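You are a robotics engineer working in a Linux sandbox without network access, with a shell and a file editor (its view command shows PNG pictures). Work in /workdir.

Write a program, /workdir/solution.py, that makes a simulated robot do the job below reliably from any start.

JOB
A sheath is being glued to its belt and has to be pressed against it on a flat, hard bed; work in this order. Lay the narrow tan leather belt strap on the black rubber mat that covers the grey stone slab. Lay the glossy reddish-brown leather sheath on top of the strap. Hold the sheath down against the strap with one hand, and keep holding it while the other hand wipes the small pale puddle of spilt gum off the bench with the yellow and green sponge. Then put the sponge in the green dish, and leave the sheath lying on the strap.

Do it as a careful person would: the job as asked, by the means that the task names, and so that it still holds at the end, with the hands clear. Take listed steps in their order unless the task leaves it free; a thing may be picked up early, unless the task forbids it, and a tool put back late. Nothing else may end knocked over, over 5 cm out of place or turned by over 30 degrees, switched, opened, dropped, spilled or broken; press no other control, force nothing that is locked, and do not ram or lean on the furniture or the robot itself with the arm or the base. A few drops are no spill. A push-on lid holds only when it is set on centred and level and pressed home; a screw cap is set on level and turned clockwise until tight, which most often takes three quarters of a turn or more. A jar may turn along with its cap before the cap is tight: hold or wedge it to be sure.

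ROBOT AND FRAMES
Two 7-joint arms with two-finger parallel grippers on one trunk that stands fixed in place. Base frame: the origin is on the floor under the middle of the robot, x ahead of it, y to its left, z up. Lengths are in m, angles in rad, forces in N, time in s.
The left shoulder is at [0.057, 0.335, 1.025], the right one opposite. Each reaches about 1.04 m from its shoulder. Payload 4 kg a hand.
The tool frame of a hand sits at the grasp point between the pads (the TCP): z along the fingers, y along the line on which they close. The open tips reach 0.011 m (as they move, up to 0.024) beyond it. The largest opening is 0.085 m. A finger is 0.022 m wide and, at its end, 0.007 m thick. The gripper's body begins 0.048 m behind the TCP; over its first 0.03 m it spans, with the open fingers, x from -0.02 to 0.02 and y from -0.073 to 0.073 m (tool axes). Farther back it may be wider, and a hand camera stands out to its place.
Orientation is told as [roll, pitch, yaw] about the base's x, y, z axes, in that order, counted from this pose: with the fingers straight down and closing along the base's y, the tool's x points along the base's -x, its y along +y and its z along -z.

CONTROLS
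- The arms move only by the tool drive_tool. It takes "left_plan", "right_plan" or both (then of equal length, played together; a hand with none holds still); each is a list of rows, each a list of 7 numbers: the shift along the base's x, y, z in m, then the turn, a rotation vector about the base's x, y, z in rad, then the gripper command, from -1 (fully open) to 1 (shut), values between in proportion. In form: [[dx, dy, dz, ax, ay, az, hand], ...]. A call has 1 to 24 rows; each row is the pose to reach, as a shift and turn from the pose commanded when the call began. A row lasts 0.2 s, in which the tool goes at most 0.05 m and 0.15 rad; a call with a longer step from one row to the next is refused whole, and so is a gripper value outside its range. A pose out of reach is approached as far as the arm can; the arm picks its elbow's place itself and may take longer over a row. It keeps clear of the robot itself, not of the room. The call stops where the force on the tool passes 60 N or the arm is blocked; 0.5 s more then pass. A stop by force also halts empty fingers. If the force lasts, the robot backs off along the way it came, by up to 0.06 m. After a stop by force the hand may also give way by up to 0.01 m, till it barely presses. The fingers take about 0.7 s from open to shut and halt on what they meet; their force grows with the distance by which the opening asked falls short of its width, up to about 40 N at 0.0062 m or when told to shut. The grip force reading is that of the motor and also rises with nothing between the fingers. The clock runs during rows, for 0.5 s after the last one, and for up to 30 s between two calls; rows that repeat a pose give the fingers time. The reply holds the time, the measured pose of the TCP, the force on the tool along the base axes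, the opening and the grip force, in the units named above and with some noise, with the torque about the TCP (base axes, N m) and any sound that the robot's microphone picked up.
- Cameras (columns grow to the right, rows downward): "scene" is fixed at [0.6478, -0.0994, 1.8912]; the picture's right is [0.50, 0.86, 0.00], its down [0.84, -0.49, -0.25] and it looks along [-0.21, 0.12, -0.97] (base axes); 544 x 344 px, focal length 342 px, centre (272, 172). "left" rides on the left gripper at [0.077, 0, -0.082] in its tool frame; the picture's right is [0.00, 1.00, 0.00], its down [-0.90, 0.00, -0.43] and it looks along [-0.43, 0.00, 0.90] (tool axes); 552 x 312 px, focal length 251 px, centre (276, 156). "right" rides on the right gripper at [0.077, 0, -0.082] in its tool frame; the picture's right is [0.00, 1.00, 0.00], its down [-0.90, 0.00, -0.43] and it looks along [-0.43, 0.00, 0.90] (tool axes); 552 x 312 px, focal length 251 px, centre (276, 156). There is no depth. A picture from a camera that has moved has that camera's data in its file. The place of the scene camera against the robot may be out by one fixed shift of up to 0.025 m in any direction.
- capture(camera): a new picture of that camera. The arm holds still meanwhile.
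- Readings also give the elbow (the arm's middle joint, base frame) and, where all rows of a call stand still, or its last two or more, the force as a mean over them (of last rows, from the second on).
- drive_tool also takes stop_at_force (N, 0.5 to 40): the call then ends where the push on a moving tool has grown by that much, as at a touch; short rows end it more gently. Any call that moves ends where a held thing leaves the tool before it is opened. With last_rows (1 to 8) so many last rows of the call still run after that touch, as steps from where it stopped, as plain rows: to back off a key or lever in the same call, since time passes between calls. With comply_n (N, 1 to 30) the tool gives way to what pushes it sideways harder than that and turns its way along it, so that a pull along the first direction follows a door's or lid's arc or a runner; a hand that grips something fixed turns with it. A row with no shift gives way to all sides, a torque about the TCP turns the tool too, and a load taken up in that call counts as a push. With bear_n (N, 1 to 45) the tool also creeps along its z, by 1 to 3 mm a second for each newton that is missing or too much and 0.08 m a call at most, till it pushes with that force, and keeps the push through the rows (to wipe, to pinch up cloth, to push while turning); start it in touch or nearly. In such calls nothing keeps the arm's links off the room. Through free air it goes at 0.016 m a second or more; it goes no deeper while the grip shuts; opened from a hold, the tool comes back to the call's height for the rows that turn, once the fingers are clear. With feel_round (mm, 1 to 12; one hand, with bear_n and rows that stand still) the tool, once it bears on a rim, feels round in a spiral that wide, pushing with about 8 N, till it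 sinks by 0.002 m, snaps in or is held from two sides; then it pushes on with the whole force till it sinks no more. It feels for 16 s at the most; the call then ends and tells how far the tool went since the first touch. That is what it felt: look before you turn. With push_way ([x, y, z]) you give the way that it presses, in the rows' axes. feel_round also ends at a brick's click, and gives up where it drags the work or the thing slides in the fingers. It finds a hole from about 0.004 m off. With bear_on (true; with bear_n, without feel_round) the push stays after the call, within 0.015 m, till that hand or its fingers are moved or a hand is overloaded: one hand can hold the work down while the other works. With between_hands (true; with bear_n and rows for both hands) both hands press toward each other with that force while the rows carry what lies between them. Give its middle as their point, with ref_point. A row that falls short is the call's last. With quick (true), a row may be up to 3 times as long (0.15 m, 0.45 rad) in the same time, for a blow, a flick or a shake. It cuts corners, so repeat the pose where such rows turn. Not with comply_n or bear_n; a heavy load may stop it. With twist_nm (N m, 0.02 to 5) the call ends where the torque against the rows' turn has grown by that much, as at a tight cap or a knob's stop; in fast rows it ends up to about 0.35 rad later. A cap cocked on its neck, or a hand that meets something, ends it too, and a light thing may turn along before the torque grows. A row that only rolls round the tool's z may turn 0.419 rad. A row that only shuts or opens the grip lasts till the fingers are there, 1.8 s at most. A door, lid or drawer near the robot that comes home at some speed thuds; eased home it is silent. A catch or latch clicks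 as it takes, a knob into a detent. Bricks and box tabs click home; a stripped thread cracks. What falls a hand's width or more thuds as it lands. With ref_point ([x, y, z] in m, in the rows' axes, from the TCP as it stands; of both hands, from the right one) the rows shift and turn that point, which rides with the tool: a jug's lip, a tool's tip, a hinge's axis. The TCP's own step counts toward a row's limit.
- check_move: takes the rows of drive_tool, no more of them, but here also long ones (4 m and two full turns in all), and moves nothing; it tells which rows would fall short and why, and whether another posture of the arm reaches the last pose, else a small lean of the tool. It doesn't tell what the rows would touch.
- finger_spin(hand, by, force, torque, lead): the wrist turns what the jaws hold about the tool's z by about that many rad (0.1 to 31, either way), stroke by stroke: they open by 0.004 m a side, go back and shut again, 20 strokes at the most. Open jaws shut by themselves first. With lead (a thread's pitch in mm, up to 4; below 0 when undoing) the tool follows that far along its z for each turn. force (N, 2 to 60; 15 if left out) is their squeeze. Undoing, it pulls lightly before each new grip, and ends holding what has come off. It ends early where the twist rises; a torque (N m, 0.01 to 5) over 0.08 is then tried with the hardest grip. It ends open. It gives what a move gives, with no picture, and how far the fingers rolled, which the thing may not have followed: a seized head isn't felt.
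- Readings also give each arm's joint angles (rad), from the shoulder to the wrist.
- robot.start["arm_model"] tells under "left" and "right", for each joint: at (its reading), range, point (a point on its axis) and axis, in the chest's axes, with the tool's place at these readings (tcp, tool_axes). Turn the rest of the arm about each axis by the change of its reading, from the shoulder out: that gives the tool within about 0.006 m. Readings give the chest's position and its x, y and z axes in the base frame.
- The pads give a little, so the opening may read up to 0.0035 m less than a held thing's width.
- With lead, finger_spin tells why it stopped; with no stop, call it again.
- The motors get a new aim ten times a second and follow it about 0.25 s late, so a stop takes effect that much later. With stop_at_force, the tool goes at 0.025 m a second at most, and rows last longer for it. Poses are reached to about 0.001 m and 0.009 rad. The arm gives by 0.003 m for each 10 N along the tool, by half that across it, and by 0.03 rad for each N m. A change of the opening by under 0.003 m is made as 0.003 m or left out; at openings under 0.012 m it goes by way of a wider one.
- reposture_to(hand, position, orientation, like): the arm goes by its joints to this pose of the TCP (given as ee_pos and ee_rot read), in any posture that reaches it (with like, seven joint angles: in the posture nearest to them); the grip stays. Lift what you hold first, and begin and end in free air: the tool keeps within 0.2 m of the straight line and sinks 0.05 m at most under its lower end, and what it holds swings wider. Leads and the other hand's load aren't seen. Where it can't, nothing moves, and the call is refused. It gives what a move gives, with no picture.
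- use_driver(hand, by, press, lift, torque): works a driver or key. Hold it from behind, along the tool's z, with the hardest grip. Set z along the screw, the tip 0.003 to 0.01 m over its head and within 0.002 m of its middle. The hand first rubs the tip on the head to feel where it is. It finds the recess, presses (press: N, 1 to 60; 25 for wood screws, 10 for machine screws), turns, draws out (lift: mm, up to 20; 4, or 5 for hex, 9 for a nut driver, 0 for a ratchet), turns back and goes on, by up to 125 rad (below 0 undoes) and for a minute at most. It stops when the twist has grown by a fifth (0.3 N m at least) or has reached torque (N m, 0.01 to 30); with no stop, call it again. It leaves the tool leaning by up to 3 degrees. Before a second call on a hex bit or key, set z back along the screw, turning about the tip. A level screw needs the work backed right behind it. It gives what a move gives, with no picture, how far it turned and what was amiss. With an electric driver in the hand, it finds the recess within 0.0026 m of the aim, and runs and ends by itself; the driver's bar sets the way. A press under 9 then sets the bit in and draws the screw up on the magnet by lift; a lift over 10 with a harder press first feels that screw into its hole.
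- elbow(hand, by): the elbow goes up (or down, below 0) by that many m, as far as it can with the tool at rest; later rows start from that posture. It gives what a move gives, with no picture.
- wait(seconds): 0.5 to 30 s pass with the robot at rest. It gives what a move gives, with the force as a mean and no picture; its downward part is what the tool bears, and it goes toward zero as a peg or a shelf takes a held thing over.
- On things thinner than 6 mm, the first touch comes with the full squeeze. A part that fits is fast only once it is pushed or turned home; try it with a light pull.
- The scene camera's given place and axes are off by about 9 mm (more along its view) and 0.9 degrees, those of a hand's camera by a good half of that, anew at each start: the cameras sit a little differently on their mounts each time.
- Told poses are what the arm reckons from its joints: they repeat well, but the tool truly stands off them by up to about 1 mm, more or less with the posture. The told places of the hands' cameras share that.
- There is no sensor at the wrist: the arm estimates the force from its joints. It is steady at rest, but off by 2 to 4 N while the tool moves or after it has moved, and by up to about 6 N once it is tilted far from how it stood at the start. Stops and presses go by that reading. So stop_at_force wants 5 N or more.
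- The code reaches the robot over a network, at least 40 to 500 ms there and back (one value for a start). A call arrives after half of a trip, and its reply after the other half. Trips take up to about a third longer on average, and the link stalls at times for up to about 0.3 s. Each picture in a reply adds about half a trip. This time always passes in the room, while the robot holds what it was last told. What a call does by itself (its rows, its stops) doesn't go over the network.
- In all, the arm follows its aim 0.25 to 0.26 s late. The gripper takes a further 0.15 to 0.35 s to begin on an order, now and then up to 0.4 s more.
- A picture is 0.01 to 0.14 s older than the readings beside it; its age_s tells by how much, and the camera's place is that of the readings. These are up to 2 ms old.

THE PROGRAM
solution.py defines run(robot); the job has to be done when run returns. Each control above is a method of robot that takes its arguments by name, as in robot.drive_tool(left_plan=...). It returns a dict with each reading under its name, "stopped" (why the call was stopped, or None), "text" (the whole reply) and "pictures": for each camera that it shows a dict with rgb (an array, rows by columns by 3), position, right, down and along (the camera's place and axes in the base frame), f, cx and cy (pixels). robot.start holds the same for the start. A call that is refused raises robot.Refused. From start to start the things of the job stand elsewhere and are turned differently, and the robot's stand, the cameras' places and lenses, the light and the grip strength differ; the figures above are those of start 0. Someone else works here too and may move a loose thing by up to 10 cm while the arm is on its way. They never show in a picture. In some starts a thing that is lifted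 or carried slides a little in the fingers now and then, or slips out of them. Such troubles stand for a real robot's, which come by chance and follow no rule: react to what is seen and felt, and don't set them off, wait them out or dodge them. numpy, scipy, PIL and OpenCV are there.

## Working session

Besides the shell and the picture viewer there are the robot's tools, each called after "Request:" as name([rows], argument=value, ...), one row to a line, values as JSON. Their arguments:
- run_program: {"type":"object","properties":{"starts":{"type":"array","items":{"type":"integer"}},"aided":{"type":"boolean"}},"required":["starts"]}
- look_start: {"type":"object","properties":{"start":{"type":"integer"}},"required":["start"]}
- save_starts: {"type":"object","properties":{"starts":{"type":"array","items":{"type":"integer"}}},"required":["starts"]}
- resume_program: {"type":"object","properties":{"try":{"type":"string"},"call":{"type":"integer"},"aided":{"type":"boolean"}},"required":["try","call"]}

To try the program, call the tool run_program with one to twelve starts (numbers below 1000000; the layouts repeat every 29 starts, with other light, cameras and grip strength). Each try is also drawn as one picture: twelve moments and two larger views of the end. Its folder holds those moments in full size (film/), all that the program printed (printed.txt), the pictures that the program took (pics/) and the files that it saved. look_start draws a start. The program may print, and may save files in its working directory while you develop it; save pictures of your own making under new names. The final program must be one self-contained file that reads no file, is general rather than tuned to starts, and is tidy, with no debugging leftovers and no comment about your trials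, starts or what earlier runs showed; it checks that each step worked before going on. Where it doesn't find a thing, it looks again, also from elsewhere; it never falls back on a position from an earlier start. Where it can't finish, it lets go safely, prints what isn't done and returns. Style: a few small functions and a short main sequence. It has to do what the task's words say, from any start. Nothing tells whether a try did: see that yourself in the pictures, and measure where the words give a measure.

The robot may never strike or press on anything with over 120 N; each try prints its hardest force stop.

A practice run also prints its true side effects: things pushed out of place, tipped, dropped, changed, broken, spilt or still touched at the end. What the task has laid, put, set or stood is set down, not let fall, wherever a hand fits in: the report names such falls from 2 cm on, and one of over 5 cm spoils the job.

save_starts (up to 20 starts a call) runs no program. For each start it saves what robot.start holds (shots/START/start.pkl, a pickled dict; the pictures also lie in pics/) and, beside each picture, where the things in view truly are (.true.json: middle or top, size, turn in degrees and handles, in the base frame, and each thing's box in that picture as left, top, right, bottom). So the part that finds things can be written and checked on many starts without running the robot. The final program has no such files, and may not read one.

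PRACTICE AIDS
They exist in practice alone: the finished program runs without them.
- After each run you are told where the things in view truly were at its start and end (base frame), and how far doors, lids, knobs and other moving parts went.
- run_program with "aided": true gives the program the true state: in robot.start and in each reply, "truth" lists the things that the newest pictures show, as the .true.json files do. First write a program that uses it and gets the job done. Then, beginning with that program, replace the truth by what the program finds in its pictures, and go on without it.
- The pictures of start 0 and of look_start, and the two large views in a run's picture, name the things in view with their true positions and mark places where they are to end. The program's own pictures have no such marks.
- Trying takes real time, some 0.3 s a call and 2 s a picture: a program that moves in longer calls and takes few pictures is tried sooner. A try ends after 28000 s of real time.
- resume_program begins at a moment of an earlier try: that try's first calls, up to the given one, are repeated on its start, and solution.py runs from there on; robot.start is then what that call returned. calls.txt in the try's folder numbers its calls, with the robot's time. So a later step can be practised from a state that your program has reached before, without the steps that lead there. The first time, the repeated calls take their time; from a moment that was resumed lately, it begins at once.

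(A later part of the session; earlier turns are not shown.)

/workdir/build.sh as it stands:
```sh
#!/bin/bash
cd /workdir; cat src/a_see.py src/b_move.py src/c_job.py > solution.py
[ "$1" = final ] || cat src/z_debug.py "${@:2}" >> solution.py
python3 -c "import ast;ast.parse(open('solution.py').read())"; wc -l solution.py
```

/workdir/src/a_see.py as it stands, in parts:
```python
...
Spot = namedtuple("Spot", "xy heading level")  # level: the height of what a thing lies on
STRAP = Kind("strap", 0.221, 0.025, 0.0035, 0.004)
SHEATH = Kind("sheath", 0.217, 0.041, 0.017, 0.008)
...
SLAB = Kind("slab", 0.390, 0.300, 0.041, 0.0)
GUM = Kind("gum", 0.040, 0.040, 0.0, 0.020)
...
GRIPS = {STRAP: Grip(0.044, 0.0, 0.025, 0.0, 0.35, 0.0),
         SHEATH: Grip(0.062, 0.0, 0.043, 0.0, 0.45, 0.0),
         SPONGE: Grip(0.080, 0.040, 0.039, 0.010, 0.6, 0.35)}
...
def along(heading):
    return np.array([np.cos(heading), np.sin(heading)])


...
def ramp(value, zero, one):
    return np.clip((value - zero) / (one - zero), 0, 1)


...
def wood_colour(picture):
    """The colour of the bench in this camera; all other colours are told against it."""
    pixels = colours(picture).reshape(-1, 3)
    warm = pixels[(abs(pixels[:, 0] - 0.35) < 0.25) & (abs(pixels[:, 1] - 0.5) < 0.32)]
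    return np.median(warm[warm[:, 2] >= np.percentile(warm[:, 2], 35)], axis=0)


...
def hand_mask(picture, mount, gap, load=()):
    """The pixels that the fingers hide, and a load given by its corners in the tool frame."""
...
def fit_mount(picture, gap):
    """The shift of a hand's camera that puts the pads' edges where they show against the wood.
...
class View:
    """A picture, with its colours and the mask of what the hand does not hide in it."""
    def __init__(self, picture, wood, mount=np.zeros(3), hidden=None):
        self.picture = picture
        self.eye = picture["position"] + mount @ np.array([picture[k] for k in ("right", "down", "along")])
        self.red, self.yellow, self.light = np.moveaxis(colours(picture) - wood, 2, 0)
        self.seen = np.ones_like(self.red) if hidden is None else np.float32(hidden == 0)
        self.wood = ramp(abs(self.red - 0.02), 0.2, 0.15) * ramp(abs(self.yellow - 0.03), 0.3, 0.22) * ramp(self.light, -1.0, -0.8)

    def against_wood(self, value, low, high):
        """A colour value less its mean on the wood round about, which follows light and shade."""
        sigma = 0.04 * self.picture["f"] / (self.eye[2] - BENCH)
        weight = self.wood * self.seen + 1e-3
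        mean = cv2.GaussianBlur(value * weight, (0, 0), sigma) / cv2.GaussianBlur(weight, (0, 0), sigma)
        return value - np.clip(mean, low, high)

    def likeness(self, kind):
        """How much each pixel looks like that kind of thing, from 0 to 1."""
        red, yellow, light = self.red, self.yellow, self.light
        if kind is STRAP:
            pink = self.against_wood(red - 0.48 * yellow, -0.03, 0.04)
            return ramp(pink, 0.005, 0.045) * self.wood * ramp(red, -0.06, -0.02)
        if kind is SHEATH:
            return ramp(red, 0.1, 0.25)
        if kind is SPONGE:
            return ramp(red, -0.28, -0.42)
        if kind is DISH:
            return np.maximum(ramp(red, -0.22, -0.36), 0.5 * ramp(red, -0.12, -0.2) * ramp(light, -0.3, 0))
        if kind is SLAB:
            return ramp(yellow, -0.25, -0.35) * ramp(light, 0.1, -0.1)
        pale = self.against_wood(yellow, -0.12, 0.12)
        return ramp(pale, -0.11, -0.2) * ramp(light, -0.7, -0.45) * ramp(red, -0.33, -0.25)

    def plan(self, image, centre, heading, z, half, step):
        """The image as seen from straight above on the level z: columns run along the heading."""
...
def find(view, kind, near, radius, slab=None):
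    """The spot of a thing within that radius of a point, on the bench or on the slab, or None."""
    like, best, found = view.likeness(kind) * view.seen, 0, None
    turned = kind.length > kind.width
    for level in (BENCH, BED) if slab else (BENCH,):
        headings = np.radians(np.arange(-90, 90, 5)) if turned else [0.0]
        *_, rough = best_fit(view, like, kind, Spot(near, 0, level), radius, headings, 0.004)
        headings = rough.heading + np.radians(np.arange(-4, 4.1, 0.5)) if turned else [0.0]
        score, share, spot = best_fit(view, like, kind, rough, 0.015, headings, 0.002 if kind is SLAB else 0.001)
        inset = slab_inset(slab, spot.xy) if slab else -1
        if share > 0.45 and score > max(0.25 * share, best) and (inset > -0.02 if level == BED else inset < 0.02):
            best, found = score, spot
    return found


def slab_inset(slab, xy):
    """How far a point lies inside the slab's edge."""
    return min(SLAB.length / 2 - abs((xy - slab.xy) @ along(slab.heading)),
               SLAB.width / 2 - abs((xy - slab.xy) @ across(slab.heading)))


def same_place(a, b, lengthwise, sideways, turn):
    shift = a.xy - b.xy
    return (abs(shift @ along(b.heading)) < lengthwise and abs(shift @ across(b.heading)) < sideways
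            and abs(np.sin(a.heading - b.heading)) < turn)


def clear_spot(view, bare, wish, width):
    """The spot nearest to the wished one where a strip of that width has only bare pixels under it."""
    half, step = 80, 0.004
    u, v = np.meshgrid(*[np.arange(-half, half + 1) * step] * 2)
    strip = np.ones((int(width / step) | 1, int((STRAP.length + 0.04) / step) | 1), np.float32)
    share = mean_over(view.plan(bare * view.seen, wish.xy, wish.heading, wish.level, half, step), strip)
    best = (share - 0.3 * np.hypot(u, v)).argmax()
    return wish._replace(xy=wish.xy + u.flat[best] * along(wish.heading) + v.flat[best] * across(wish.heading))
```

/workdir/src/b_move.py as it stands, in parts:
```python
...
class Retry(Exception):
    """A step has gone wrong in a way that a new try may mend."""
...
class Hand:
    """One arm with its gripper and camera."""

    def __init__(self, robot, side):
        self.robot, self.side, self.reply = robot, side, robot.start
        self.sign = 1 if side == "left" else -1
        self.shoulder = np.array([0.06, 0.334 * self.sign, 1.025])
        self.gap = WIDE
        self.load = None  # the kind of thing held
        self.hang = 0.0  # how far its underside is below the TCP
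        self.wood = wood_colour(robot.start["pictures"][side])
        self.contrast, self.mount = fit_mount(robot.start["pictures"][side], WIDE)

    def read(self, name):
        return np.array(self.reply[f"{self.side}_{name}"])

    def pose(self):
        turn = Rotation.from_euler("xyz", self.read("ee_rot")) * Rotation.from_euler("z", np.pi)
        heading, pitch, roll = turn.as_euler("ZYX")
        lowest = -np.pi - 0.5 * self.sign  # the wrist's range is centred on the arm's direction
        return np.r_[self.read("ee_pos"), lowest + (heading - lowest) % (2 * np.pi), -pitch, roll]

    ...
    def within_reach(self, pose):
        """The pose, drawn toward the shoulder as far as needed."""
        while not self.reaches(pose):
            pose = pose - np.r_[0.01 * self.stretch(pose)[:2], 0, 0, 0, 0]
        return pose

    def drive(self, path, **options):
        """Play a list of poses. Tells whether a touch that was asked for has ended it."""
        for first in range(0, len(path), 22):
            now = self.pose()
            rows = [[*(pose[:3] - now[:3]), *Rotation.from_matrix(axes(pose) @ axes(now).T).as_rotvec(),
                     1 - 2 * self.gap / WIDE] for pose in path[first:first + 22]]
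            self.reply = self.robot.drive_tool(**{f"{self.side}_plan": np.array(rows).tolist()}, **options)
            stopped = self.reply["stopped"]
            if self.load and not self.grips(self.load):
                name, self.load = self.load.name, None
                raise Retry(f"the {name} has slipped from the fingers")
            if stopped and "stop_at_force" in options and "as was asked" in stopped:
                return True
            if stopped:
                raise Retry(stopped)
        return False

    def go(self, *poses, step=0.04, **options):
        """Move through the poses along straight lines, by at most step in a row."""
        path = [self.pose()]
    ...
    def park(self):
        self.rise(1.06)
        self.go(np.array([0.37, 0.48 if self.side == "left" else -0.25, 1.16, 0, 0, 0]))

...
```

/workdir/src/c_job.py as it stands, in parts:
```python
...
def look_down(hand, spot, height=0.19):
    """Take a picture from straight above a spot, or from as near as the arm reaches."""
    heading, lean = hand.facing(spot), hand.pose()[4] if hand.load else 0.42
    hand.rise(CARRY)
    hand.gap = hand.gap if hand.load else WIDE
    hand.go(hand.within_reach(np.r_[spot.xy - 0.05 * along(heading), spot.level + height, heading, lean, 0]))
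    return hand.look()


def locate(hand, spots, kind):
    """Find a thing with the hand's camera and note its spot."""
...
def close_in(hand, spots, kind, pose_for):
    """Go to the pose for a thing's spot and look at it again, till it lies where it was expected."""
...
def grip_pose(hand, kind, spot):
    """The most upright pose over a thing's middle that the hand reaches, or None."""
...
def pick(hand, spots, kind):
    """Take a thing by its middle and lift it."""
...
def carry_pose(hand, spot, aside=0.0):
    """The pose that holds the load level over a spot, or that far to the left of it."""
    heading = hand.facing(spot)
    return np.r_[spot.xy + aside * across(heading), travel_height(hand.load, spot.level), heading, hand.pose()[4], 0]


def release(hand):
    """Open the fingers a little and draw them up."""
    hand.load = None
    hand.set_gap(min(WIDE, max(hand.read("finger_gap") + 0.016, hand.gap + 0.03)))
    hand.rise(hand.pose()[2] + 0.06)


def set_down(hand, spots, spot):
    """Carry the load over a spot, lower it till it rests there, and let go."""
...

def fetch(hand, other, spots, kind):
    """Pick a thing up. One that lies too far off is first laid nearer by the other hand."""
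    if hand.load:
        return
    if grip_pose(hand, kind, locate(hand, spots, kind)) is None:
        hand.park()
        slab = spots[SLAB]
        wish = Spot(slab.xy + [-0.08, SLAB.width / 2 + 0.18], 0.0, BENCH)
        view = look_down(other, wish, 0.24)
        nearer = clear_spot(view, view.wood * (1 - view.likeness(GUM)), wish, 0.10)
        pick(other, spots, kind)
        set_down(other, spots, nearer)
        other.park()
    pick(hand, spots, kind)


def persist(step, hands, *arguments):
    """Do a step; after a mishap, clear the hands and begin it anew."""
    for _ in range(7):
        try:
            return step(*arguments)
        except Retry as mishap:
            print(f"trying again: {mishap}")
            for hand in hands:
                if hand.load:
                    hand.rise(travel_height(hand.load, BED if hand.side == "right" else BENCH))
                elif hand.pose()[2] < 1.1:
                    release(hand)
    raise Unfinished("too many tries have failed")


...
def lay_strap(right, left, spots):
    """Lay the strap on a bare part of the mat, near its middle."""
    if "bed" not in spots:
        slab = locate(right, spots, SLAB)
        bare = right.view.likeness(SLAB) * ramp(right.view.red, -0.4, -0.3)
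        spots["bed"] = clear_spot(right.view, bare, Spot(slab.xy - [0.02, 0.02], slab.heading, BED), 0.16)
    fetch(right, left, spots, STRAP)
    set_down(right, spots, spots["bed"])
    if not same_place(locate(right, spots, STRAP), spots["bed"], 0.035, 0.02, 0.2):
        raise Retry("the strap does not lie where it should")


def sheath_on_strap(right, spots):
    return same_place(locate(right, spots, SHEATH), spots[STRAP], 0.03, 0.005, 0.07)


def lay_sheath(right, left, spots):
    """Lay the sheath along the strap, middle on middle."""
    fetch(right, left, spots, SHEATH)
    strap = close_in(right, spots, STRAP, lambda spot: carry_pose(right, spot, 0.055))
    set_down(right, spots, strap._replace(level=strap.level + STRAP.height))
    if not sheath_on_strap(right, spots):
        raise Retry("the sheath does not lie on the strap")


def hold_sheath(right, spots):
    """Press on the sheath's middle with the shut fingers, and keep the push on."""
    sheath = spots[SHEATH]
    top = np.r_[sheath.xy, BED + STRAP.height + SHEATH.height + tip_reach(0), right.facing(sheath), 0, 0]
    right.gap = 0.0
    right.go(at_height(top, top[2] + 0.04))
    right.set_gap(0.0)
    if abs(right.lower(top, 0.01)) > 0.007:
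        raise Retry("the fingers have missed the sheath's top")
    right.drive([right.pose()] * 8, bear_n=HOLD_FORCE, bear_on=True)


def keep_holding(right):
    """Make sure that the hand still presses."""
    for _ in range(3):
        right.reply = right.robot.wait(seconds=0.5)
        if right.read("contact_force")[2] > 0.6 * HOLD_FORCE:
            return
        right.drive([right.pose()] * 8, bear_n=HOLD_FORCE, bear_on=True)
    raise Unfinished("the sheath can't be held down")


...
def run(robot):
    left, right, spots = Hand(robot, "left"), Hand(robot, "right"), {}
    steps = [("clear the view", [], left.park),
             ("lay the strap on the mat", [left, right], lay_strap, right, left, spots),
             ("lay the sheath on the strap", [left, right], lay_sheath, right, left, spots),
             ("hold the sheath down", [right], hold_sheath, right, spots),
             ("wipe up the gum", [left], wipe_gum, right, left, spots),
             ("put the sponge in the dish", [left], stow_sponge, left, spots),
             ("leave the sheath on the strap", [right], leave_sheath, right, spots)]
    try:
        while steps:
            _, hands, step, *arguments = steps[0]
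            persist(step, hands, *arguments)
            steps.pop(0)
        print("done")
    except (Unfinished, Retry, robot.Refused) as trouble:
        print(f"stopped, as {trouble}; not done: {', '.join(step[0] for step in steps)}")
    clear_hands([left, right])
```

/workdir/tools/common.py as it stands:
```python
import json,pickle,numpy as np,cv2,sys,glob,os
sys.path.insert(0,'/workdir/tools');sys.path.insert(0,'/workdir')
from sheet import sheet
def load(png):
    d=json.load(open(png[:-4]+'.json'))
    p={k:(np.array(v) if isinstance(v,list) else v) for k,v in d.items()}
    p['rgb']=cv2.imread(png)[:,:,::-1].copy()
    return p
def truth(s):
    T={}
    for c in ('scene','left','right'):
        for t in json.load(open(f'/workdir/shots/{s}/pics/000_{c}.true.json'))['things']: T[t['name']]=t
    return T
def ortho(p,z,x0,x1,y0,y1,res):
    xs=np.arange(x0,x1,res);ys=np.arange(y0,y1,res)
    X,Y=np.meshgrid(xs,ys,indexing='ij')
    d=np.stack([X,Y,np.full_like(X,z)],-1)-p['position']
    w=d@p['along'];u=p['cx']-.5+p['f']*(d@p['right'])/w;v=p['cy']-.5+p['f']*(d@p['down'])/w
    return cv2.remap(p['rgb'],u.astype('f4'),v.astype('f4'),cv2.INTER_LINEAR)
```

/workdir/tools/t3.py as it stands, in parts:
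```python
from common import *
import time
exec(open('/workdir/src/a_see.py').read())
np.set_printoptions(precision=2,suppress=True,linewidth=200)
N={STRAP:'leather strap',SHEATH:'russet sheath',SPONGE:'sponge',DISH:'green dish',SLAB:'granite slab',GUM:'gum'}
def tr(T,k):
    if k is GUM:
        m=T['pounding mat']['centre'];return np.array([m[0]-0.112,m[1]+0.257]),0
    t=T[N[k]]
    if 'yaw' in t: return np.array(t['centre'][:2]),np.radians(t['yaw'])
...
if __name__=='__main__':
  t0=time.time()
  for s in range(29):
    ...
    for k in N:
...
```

View /workdir/view/a.png

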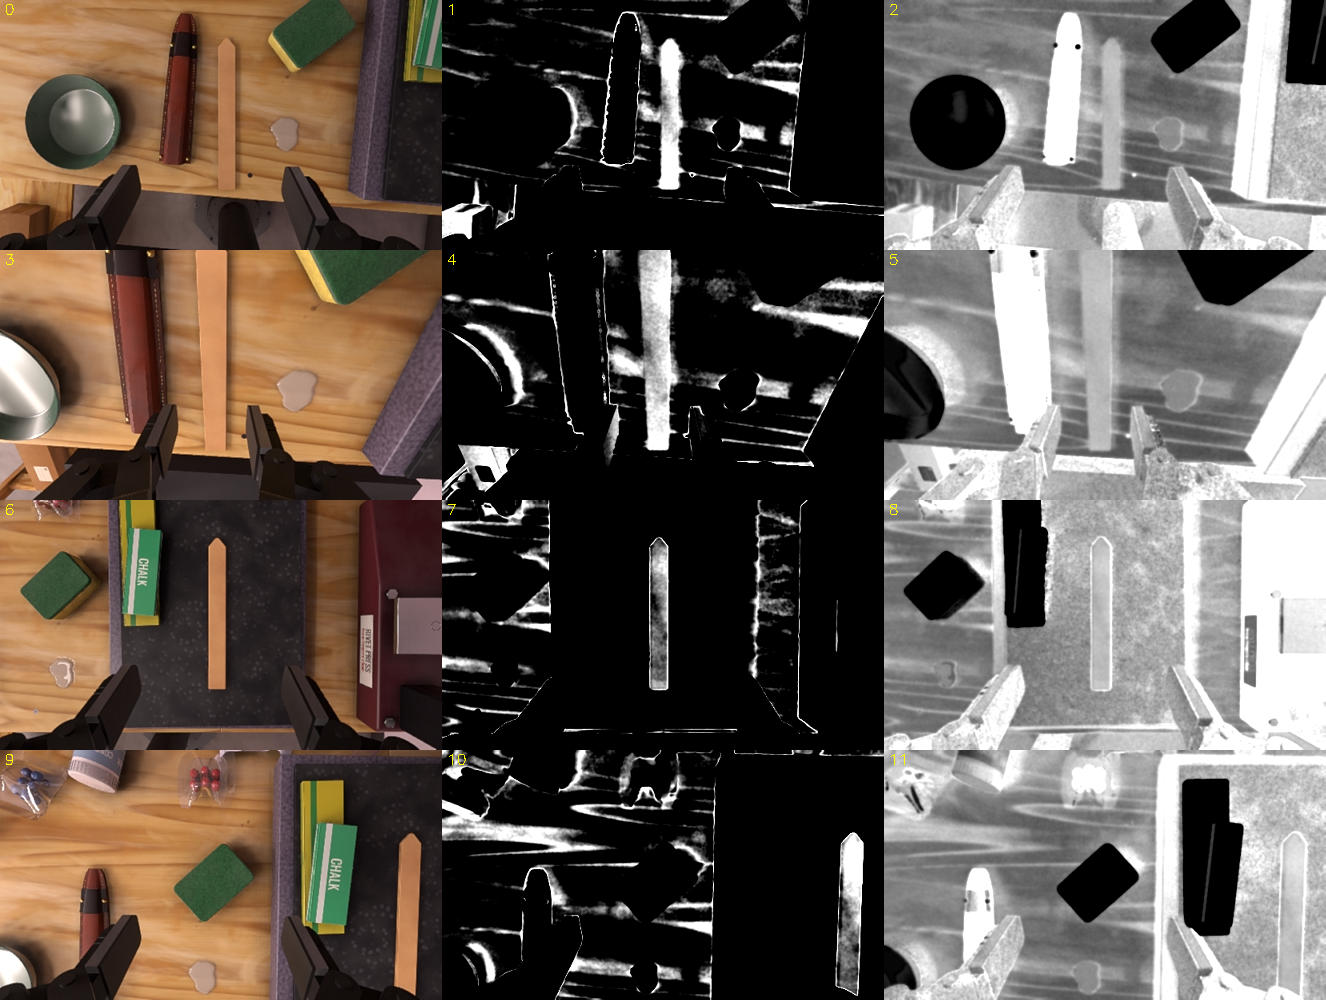

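```bash
cd /workdir; cat > tools/t6.py <<'E'
from t3 import *
S=[];W=[];per=[]
for s in range(29):
  T=truth(s);xy,h=tr(T,STRAP)
  for c in('left','right','scene'):
    p=load(f'/workdir/shots/{s}/pics/000_{c}.png');w=wood_colour(p)
    if c=='scene':v=View(p,w)
    else:
        q,m=fit_mount(p,0.085);v=View(p,w,m,hand_mask(p,m,0.085))
    f=find(v,STRAP,xy,0.07)
    if not f: continue
    ch=[v.against_wood(x,-1,1) for x in(v.red,v.yellow,v.light)]
    P=np.dstack([v.plan(x,f.xy,f.heading,0.913,100,0.002) for x in ch])
    ok=v.plan(cv2.erode(np.float32(v.wood*v.seen>0.9),np.ones((5,5))),f.xy,f.heading,0.913,100,0.002)>0.9
    u,vv=np.meshgrid(*[np.arange(-100,101)*0.002]*2)
    i=(abs(u)<0.095)&(abs(vv)<0.007)&ok;o=(abs(vv)>0.02)&ok&(u*np.cos(f.heading)+f.xy[0]>0.46)
    S.append(P[i]);W.append(P[o][::5])
S=np.vstack(S);W=np.vstack(W);print(len(S),len(W));print(S.mean(0),S.std(0),W.mean(0),W.std(0))
d=np.linalg.solve(np.cov(W.T)+np.cov(S.T),S.mean(0)-W.mean(0));d/=d[0];np.set_printoptions(precision=3);print(d)
for k in (d,np.array([1,-.48,0]),np.array([1,-.42,0.06])):
    print(k,np.percentile(S@k,[2,10,50,90]),np.percentile(W@k,[10,50,90,95,99]))
print(np.percentile(S,[1,10,50,90,99],axis=0).T)
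m=W@d>np.percentile(S@d,10);print(np.percentile(W[m],[10,30,50,70,90],axis=0).T)
E
cd tools; python3 t6.py
```

```text
40621 241442
[ 0.03 -0.05  0.12] [0.01 0.02 0.04] [-0.    0.01  0.02] [0.04 0.06 0.11]
[ 1.    -0.325  0.196]
[ 1.    -0.325  0.196] [0.049 0.056 0.068 0.08 ] [-0.016  0.001  0.017  0.023  0.032]
[ 1.   -0.48  0.  ] [0.029 0.036 0.051 0.068] [-0.028 -0.007  0.021  0.033  0.048]
[ 1.   -0.42  0.06] [0.036 0.043 0.056 0.07 ] [-0.022 -0.005  0.018  0.029  0.043]
[[ 0.006  0.015  0.027  0.042  0.053]
 [-0.096 -0.074 -0.051 -0.024 -0.001]
 [ 0.01   0.058  0.129  0.174  0.196]]
[[ 0.005  0.018  0.062  0.083  0.096]
 [-0.156 -0.113 -0.028  0.024  0.036]
 [-0.132 -0.095 -0.083  0.036  0.065]]
```

```bash
cd /workdir; python3 - <<'E'
def sub(f,*pairs):
    s=open(f).read()
    for a,b in pairs:
        assert s.count(a)==1,(f,a,s.count(a));s=s.replace(a,b)
    open(f,'w').write(s)
open('tools/edit.py','w').write('''def sub(f,*pairs):
    f='/workdir/src/'+f;s=open(f).read()
    for a,b in pairs:
        assert s.count(a)==1,(f,a,s.count(a));s=s.replace(a,b)
    open(f,'w').write(s)
''')
sub('src/a_see.py',
('def against_wood(self, value, low, high):','def against_wood(self, value):'),
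('return value - np.clip(mean, low, high)','return value - mean'),
('weight = self.wood * self.seen + 1e-3\n        mean = cv2.GaussianBlur(value * weight, (0, 0), sigma) / cv2.GaussianBlur(weight, (0, 0), sigma)',
 'weight = self.wood * self.seen\n        mean = cv2.GaussianBlur(value * weight, (0, 0), sigma) / (cv2.GaussianBlur(weight, (0, 0), sigma) + 1e-3)'),
('def likeness(self, kind):','def likeness(self, kind, level=BENCH):'),
('''        if kind is STRAP:
            pink = self.against_wood(red - 0.48 * yellow, -0.03, 0.04)
            return ramp(pink, 0.005, 0.045) * self.wood * ramp(red, -0.06, -0.02)
''','''        if kind is STRAP:
            pink = ramp(self.against_wood(red - 0.37 * yellow + 0.12 * light), 0.015, 0.045)
            return self.wood * ramp(red, -0.09, -0.05) * (pink if level == BENCH else 1)
'''),
('self.against_wood(yellow, -0.12, 0.12)','self.against_wood(yellow)'),
('''    like, best, found = view.likeness(kind) * view.seen, 0, None
    turned = kind.length > kind.width
    for level in (BENCH, BED) if slab else (BENCH,):
''','''    best, found, turned = 0, None, kind.length > kind.width
    for level in (BENCH, BED) if slab and kind in GRIPS else (BENCH,):
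        like = view.likeness(kind, level) * view.seen
'''),
('inset = slab_inset(slab, spot.xy) if slab else -1','inset = slab_inset(slab, spot.xy) if slab and kind is not SLAB else -1'),
('score > max(0.25 * share, best)','score > max(0.3 * share, best)'),
)
sub('src/b_move.py',
('''    def __init__(self, robot, side):
        self.robot, self.side, self.reply = robot, side, robot.start
''','''    def __init__(self, robot, side, readings):
        self.robot, self.side, self.readings = robot, side, readings
'''),
('np.array(self.reply[f"{self.side}_{name}"])','np.array(self.readings[f"{self.side}_{name}"])'),
('''        for first in range(0, len(path), 22):
            now = self.pose()
''','''        for first in range(0, len(path), 22):
            now = path[first - 1] if first else self.pose()
'''),
('''            self.reply = self.robot.drive_tool(**{f"{self.side}_plan": np.array(rows).tolist()}, **options)
            stopped = self.reply["stopped"]
''','''            self.readings.update(self.robot.drive_tool(**{f"{self.side}_plan": np.array(rows).tolist()}, **options))
            stopped = self.readings["stopped"]
'''),
('''            if stopped:
                raise Retry(stopped)
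        return False
''','''            if stopped:
                raise Retry(stopped)
        if np.linalg.norm(self.pose()[:3] - path[-1][:3]) > 0.025:
            raise Retry(f"the {self.side} hand has fallen short")
        return False
'''),
)
sub('src/c_job.py',
('''    hand.go(hand.within_reach(np.r_[spot.xy - 0.05 * along(heading), spot.level + height, heading, lean, 0]))
''','''    x, y = spot.xy - 0.05 * along(heading)
    y = max(y, hand.readings["right_ee_pos"][1] + 0.22) if hand.side == "left" else y
    hand.go(hand.within_reach(np.array([x, y, spot.level + height, heading, lean, 0])))
'''),
('''def fetch(hand, other, spots, kind):
    """Pick a thing up. One that lies too far off is first laid nearer by the other hand."""
    if hand.load:
        return
    if grip_pose(hand, kind, locate(hand, spots, kind)) is None:
        hand.park()
        slab = spots[SLAB]
        wish = Spot(slab.xy + [-0.08, SLAB.width / 2 + 0.18], 0.0, BENCH)
        view = look_down(other, wish, 0.24)
        nearer = clear_spot(view, view.wood * (1 - view.likeness(GUM)), wish, 0.10)
        pick(other, spots, kind)
        set_down(other, spots, nearer)
        other.park()
    pick(hand, spots, kind)
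''','''def fetch(right, left, spots, kind):
    """Get a thing into the right hand. The left hand first lays it nearer where it lies too far off."""
    if right.load:
        return
    if left.load or grip_pose(right, kind, locate(right, spots, kind)) is None:
        right.park()
        wish = Spot(spots[SLAB].xy + [-0.08, SLAB.width / 2 + 0.18], 0.0, BENCH)
        view = look_down(left, wish, 0.24)
        nearer = clear_spot(view, view.wood * (1 - view.likeness(GUM)), wish, 0.10)
        if not left.load:
            pick(left, spots, kind)
        set_down(left, spots, nearer)
        left.park()
    pick(right, spots, kind)
'''),
('''                elif hand.pose()[2] < 1.1:
                    release(hand)
''','''                elif hand.pose()[2] < 1.08:
                    release(hand)
            if len(hands) == 2 and not hands[0].load:
                hands[0].park()
'''),
('''    if not same_place(locate(right, spots, STRAP), spots["bed"], 0.035, 0.02, 0.2):
        raise Retry("the strap does not lie where it should")
''','''    strap = locate(right, spots, STRAP)
    if not same_place(strap, spots["bed"], 0.035, 0.02, 0.2):
        raise Retry("the strap does not lie where it should")
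    spots[STRAP] = in_line(strap, spots["bed"])
'''),
('spots[STRAP], 0.03, 0.005, 0.07)','spots[STRAP], 0.03, 0.007, 0.07)'),
('''    strap = close_in(right, spots, STRAP, lambda spot: carry_pose(right, spot, 0.055))
''','''    laid = spots[STRAP]
    strap = spots[STRAP] = in_line(close_in(right, spots, STRAP, lambda spot: carry_pose(right, spot, 0.055)), laid)
'''),
('    sheath = spots[SHEATH]\n','    sheath = in_line(spots[SHEATH], spots[STRAP])\n'),
('right.reply = right.robot.wait(seconds=0.5)','right.readings.update(right.robot.wait(seconds=0.5))'),
('''    left, right, spots = Hand(robot, "left"), Hand(robot, "right"), {}
''','''    readings, spots = dict(robot.start), {}
    left, right = Hand(robot, "left", readings), Hand(robot, "right", readings)
'''),
)
sub('src/a_see.py',('def clear_spot(','''def in_line(seen, laid):
    """A seen spot, set on the line along which the hand has laid the thing if the two agree.

    The fingers centre what they lay, which tells its line better than a camera does."""
    if not same_place(seen, laid, 0.05, 0.007, 0.05):
        return seen
    return laid._replace(xy=laid.xy + along(laid.heading) * ((seen.xy - laid.xy) @ along(laid.heading)))


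def clear_spot('''))
E
./build.sh dev; cat > tools/lg.sh <<'E'
#!/bin/bash
# short log of a run: finds, stops
grep -h "FIND\|stopped" $1/log.txt | sed 's/ rot \[[^]]*\]//; s/stopped in //; s/ hand)/)/; s/ tilt None//' | cut -c1-${2:-150}
E
chmod +x tools/lg.sh
```

```text
698 solution.py
```

Request:
run_program(starts=[0], aided=true)

```text
start 0: the program ran to its end; ended at 196 s after 116 calls; force stops 0; side effects: none; picture: runs/008_start0/film.png
truly, at the start (base frame, m): leather strap middle [0.528, 0.109, 0.912], turned 5.0 degrees; pounding mat middle [0.622, -0.235, 0.948], turned -179.0 degrees; russet sheath middle [0.56, 0.18, 0.919], turned 180.0 degrees; sponge middle [0.651, 0.005, 0.926]; green dish middle [0.499, 0.32, 0.922], turned 81.0 degrees; pack of chalk middle [0.665, -0.139, 0.963], turned 175.0 degrees; granite slab middle [0.625, -0.23, 0.927], turned 180.0 degrees; pack of tracing film middle [0.685, -0.132, 0.955], turned -178.0 degrees; glue bottle middle [0.711, 0.434, 0.929], turned -171.0 degrees; bag of blue beads middle [0.78, 0.259, 0.93]
truly, at the end (base frame, m): leather strap middle [0.611, -0.245, 0.953], turned 0.0 degrees; pounding mat middle [0.622, -0.235, 0.948], turned -179.0 degrees; russet sheath middle [0.56, 0.18, 0.919], turned 180.0 degrees; sponge middle [0.651, 0.005, 0.926]; green dish middle [0.499, 0.32, 0.922], turned 81.0 degrees; granite slab middle [0.625, -0.23, 0.927], turned 180.0 degrees; press ram middle [0.59, -0.535, 1.123], slid to 0.0 (shut 0.0, open 0.023); yellow note middle [0.246, 0.73, 0.92], its own corners [[0.295, 0.76, 0.91], [0.195, 0.757, 0.91], [0.197, 0.699, 0.91], [0.297, 0.702, 0.91]], 87% lying open; pack of chalk middle [0.665, -0.139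, 0.963], turned 175.0 degrees; pack of tracing film middle [0.685, -0.132, 0.955], turned -178.0 degrees; glue bottle middle [0.711, 0.434, 0.929], turned -171.0 degrees; yellow note middle [0.676, 0.651, 0.911], its own corners [[0.698, 0.706, 0.91], [0.617, 0.663, 0.911], [0.653, 0.596, 0.91], [0.734, 0.639, 0.91]], 100% lying open
truly, parts that move: press ram slides from 0 (shut) to 23 (open) mm: 0 at the start, 0 to 0 on the way, 0 at the end; press lever turns from 0 (shut) to 26 (open) degrees: -0 at the start, -0 to -0 on the way, -0 at the end
trying again: the sheath does not stay in one place
trying again: the sheath does not stay in one place
trying again: the sheath does not stay in one place
trying again: the sheath does not stay in one place
trying again: the sheath does not stay in one place
trying again: the sheath does not stay in one place
trying again: the sheath does not stay in one place
stopped, as too many tries have failed; not done: lay the sheath on the strap, hold the sheath down, wipe up the gum, put the sponge in the dish, leave the sheath on the strap
```

```bash
cd /workdir && cat src/a_see.py
```

```text
"""Lay the strap on the mat and the sheath on the strap, hold the sheath down with the right
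hand while the left one wipes up the gum, and put the sponge in the dish.

A pose is [x, y, z, heading, lean, roll]. The heading is the way to the hand's camera; the
lean tips the fingers forward along the heading, the roll to its left.
"""
from collections import namedtuple
from itertools import product

import cv2
import numpy as np
from scipy.spatial.transform import Rotation

Kind = namedtuple("Kind", "name length width height corner")
Spot = namedtuple("Spot", "xy heading level")  # level: the height of what a thing lies on

STRAP = Kind("strap", 0.221, 0.025, 0.0035, 0.004)
SHEATH = Kind("sheath", 0.217, 0.041, 0.017, 0.008)
SPONGE = Kind("sponge", 0.090, 0.060, 0.032, 0.008)
DISH = Kind("dish", 0.130, 0.130, 0.024, 0.065)
SLAB = Kind("slab", 0.390, 0.300, 0.041, 0.0)
GUM = Kind("gum", 0.040, 0.040, 0.0, 0.020)

# Openings: to come down with, to ask for, and as read when held; the tips' height; the largest tilts.
Grip = namedtuple("Grip", "open shut held clearance lean roll")
GRIPS = {STRAP: Grip(0.044, 0.0, 0.025, 0.0, 0.35, 0.0),
         SHEATH: Grip(0.062, 0.0, 0.043, 0.0, 0.45, 0.0),
         SPONGE: Grip(0.080, 0.040, 0.039, 0.010, 0.6, 0.35)}

HOLD_FORCE = 15
WIPE_FORCE = 6
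ARM_SPAN = 0.72  # from shoulder to wrist, with a little to spare
CARRY = 1.012  # the TCP's height at which a flat load clears all that lies on the mat
BENCH = 0.910
BED = BENCH + SLAB.height
FRONT = 0.40  # things on the bench lie farther ahead than this
WIDE = 0.085  # the largest opening
CAMERA_PLACE = np.array([0.077, 0, -0.082])  # of a hand's camera, in the tool frame
CAMERA_AXES = np.array([[0, 1, 0], [-0.903, 0, -0.43], [-0.43, 0, 0.903]])


def along(heading):
    return np.array([np.cos(heading), np.sin(heading)])


def across(heading):
    return along(heading + np.pi / 2)


def ramp(value, zero, one):
    return np.clip((value - zero) / (one - zero), 0, 1)


def box(*spans):
    return np.array(list(product(*spans)))


def tip_reach(gap):
    """How far the finger tips stand out beyond the TCP at this opening."""
    return np.sqrt(0.057**2 - (gap / 2 - 0.006) ** 2) - 0.033


# ---------------------------------------------------------------- seeing

def colours(picture):
    """Log red/green, log green/blue and log brightness of each pixel."""
    log = np.log(cv2.GaussianBlur(np.float32(picture["rgb"]), (0, 0), 1.0) + 6)
    return np.dstack([log[..., 0] - log[..., 1], log[..., 1] - log[..., 2], log.mean(2)])


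def wood_colour(picture):
    """The colour of the bench in this camera; all other colours are told against it."""
    pixels = colours(picture).reshape(-1, 3)
    warm = pixels[(abs(pixels[:, 0] - 0.35) < 0.25) & (abs(pixels[:, 1] - 0.5) < 0.32)]
    return np.median(warm[warm[:, 2] >= np.percentile(warm[:, 2], 35)], axis=0)


def hand_pixels(picture, points, mount):
    """Where points in the tool frame show in the camera of that hand, shifted by mount."""
    d = (points - CAMERA_PLACE) @ CAMERA_AXES.T - mount
    return d[..., :2] / d[..., 2:] * picture["f"] + [picture["cx"] - 0.5, picture["cy"] - 0.5]


def hand_mask(picture, mount, gap, load=()):
    """The pixels that the fingers hide, and a load given by its corners in the tool frame."""
    y, tip = gap / 2, tip_reach(gap)
    finger = [box((-0.011, 0.011), (y, y + 0.007), (tip - 0.04, tip)),
              box((-0.011, 0.011), (y, y + 0.016), (tip - 0.05, tip - 0.014)),
              box((-0.02, 0.016), (y, 0.05 + y / 2), (-0.06, tip - 0.046))]
    mask = np.zeros(picture["rgb"].shape[:2], np.uint8)
    for corners, side in product([*finger, *load], (-1, 1)):
        pixels = hand_pixels(picture, corners * [1, side, 1], mount)
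        cv2.fillConvexPoly(mask, cv2.convexHull(np.int32(pixels)), 1)
    return cv2.dilate(mask, np.ones((9, 9)))


def fit_mount(picture, gap):
    """The shift of a hand's camera that puts the pads' edges where they show against the wood.

    Gives the contrast along these edges and the shift, in the camera's axes."""
    y, tip = gap / 2, tip_reach(gap)
    corners = np.array([[0.011, y + 0.007, tip - 0.01], [0.011, y + 0.007, tip], [0.011, y, tip],
                        [-0.011, y, tip], [-0.011, y, tip - 0.032]])
    edges = np.linspace(corners[:-1], corners[1:], 9)[1:-1]
    outward = 0.001 * np.array([[0, 1, 0], [0.8, 0, 1], [0, -0.5, 1], [-1, -0.7, 0]])
    rgb = cv2.GaussianBlur(np.float32(picture["rgb"]), (0, 0), 1.0)
    warm = rgb[..., 0] - rgb[..., 2]
    warm = ramp(warm, 0, np.percentile(warm, 75) + 10)
    best = np.zeros(3)
    for step, count in ((0.0015, 10), (0.0003, 6)):
        mounts = best + step * box(*[range(-count, count + 1)] * 3)
        contrast = -400 * (mounts**2).sum(1)
        for side, way in product((-1, 1), repeat=2):
            points = (edges + way * outward).reshape(-1, 3) * [1, side, 1]
            pixels = np.float32(hand_pixels(picture, points, mounts[:, None]))
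            contrast += way * cv2.remap(warm, pixels, None, cv2.INTER_LINEAR, borderMode=cv2.BORDER_REPLICATE).mean(1) / 2
        best = mounts[contrast.argmax()]
    return contrast.max(), best


class View:
    """A picture, with its colours and the mask of what the hand does not hide in it."""

    def __init__(self, picture, wood, mount=np.zeros(3), hidden=None):
        self.picture = picture
        self.eye = picture["position"] + mount @ np.array([picture[k] for k in ("right", "down", "along")])
        self.red, self.yellow, self.light = np.moveaxis(colours(picture) - wood, 2, 0)
        self.seen = np.ones_like(self.red) if hidden is None else np.float32(hidden == 0)
        self.wood = ramp(abs(self.red - 0.02), 0.2, 0.15) * ramp(abs(self.yellow - 0.03), 0.3, 0.22) * ramp(self.light, -1.0, -0.8)

    def against_wood(self, value):
        """A colour value less its mean on the wood round about, which follows light and shade."""
        sigma = 0.04 * self.picture["f"] / (self.eye[2] - BENCH)
        weight = self.wood * self.seen
        mean = cv2.GaussianBlur(value * weight, (0, 0), sigma) / (cv2.GaussianBlur(weight, (0, 0), sigma) + 1e-3)
        return value - mean

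    def likeness(self, kind, level=BENCH):
        """How much each pixel looks like that kind of thing, from 0 to 1."""
        red, yellow, light = self.red, self.yellow, self.light
        if kind is STRAP:
            pink = ramp(self.against_wood(red - 0.37 * yellow + 0.12 * light), 0.015, 0.045)
            return self.wood * ramp(red, -0.09, -0.05) * (pink if level == BENCH else 1)
        if kind is SHEATH:
            return ramp(red, 0.1, 0.25)
        if kind is SPONGE:
            return ramp(red, -0.28, -0.42)
        if kind is DISH:
            return np.maximum(ramp(red, -0.22, -0.36), 0.5 * ramp(red, -0.12, -0.2) * ramp(light, -0.3, 0))
        if kind is SLAB:
            return ramp(yellow, -0.25, -0.35) * ramp(light, 0.1, -0.1)
        pale = self.against_wood(yellow)
        return ramp(pale, -0.11, -0.2) * ramp(light, -0.7, -0.45) * ramp(red, -0.33, -0.25)

    def plan(self, image, centre, heading, z, half, step):
        """The image as seen from straight above on the level z: columns run along the heading."""
        p = self.picture
        lens = np.array([p["f"] * p["right"] + (p["cx"] - 0.5) * p["along"],
                         p["f"] * p["down"] + (p["cy"] - 0.5) * p["along"], p["along"]])
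        u, v = along(heading) * step, across(heading) * step
        grid = np.array([[*u, 0], [*v, 0], np.array([*(centre - half * (u + v)), z]) - self.eye]).T
        return cv2.warpPerspective(np.float32(image), lens @ grid, (2 * half + 1,) * 2,
                                   flags=cv2.INTER_LINEAR | cv2.WARP_INVERSE_MAP)


def outline(kind, step, margin=0.0):
    """A thing's footprint, grown by a margin, as a mask."""
    x, y = (np.arange(-(n := int((size / 2 + 0.02) / step)), n + 1) * step for size in kind[1:3])
    dx = abs(x)[None, :] - kind.length / 2 + kind.corner
    dy = abs(y)[:, None] - kind.width / 2 + kind.corner
    distance = np.hypot(dx.clip(0), dy.clip(0)) + np.maximum(dx, dy).clip(None, 0) - kind.corner
    return np.float32(ramp(distance - margin, step / 2, -step / 2))


def mean_over(image, mask):
    return cv2.filter2D(image, -1, mask / mask.sum(), borderType=cv2.BORDER_CONSTANT)


def best_fit(view, like, kind, near, radius, headings, step):
    """Slide a thing's outline over the view: it should be filled with its colour, its surround not.

    Gives the best fit's score, the share of it that is in sight, and its spot."""
    inside, around = outline(kind, step), outline(kind, step, 0.016) - outline(kind, step, 0.005)
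    half = int((radius + kind.length / 2 + 0.02) / step)
    u, v = np.meshgrid(*[np.arange(-half, half + 1) * step] * 2)
    z = near.level + kind.height * (1 if kind is SPONGE else 0.6)
    fits = []
    for heading in headings:
        has, seen = (view.plan(image, near.xy, heading, z, half, step) for image in (like, view.seen))
        share = mean_over(seen, inside)
        score = 2 * mean_over(has, inside) - share - (1 if kind is SLAB else 2) * mean_over(has, around)
        xy = near.xy + u[..., None] * along(heading) + v[..., None] * across(heading)
        allowed = (np.hypot(u, v) <= radius) & (xy[..., 0] > FRONT)
        best = np.unravel_index(np.where(allowed, score - 0.2 * np.hypot(u, v), -9).argmax(), u.shape)
        fits.append((score[best], share[best], Spot(xy[best], heading, near.level)))
    return max(fits, key=lambda fit: fit[0])


def find(view, kind, near, radius, slab=None):
    """The spot of a thing within that radius of a point, on the bench or on the slab, or None."""
    best, found, turned = 0, None, kind.length > kind.width
    for level in (BENCH, BED) if slab and kind in GRIPS else (BENCH,):
        like = view.likeness(kind, level) * view.seen
        headings = np.radians(np.arange(-90, 90, 5)) if turned else [0.0]
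        *_, rough = best_fit(view, like, kind, Spot(near, 0, level), radius, headings, 0.004)
        headings = rough.heading + np.radians(np.arange(-4, 4.1, 0.5)) if turned else [0.0]
        score, share, spot = best_fit(view, like, kind, rough, 0.015, headings, 0.002 if kind is SLAB else 0.001)
        inset = slab_inset(slab, spot.xy) if slab and kind is not SLAB else -1
        if share > 0.45 and score > max(0.3 * share, best) and (inset > -0.02 if level == BED else inset < 0.02):
            best, found = score, spot
    return found


def slab_inset(slab, xy):
    """How far a point lies inside the slab's edge."""
    return min(SLAB.length / 2 - abs((xy - slab.xy) @ along(slab.heading)),
               SLAB.width / 2 - abs((xy - slab.xy) @ across(slab.heading)))


def same_place(a, b, lengthwise, sideways, turn):
    shift = a.xy - b.xy
    return (abs(shift @ along(b.heading)) < lengthwise and abs(shift @ across(b.heading)) < sideways
            and abs(np.sin(a.heading - b.heading)) < turn)


def in_line(seen, laid):
    """A seen spot, set on the line along which the hand has laid the thing if the two agree.

    The fingers centre what they lay, which tells its line better than a camera does."""
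    if not same_place(seen, laid, 0.05, 0.007, 0.05):
        return seen
    return laid._replace(xy=laid.xy + along(laid.heading) * ((seen.xy - laid.xy) @ along(laid.heading)))


def clear_spot(view, bare, wish, width):
    """The spot nearest to the wished one where a strip of that width has only bare pixels under it."""
    half, step = 80, 0.004
    u, v = np.meshgrid(*[np.arange(-half, half + 1) * step] * 2)
    strip = np.ones((int(width / step) | 1, int((STRAP.length + 0.04) / step) | 1), np.float32)
    share = mean_over(view.plan(bare * view.seen, wish.xy, wish.heading, wish.level, half, step), strip)
    best = (share - 0.3 * np.hypot(u, v)).argmax()
    return wish._replace(xy=wish.xy + u.flat[best] * along(wish.heading) + v.flat[best] * across(wish.heading))
```

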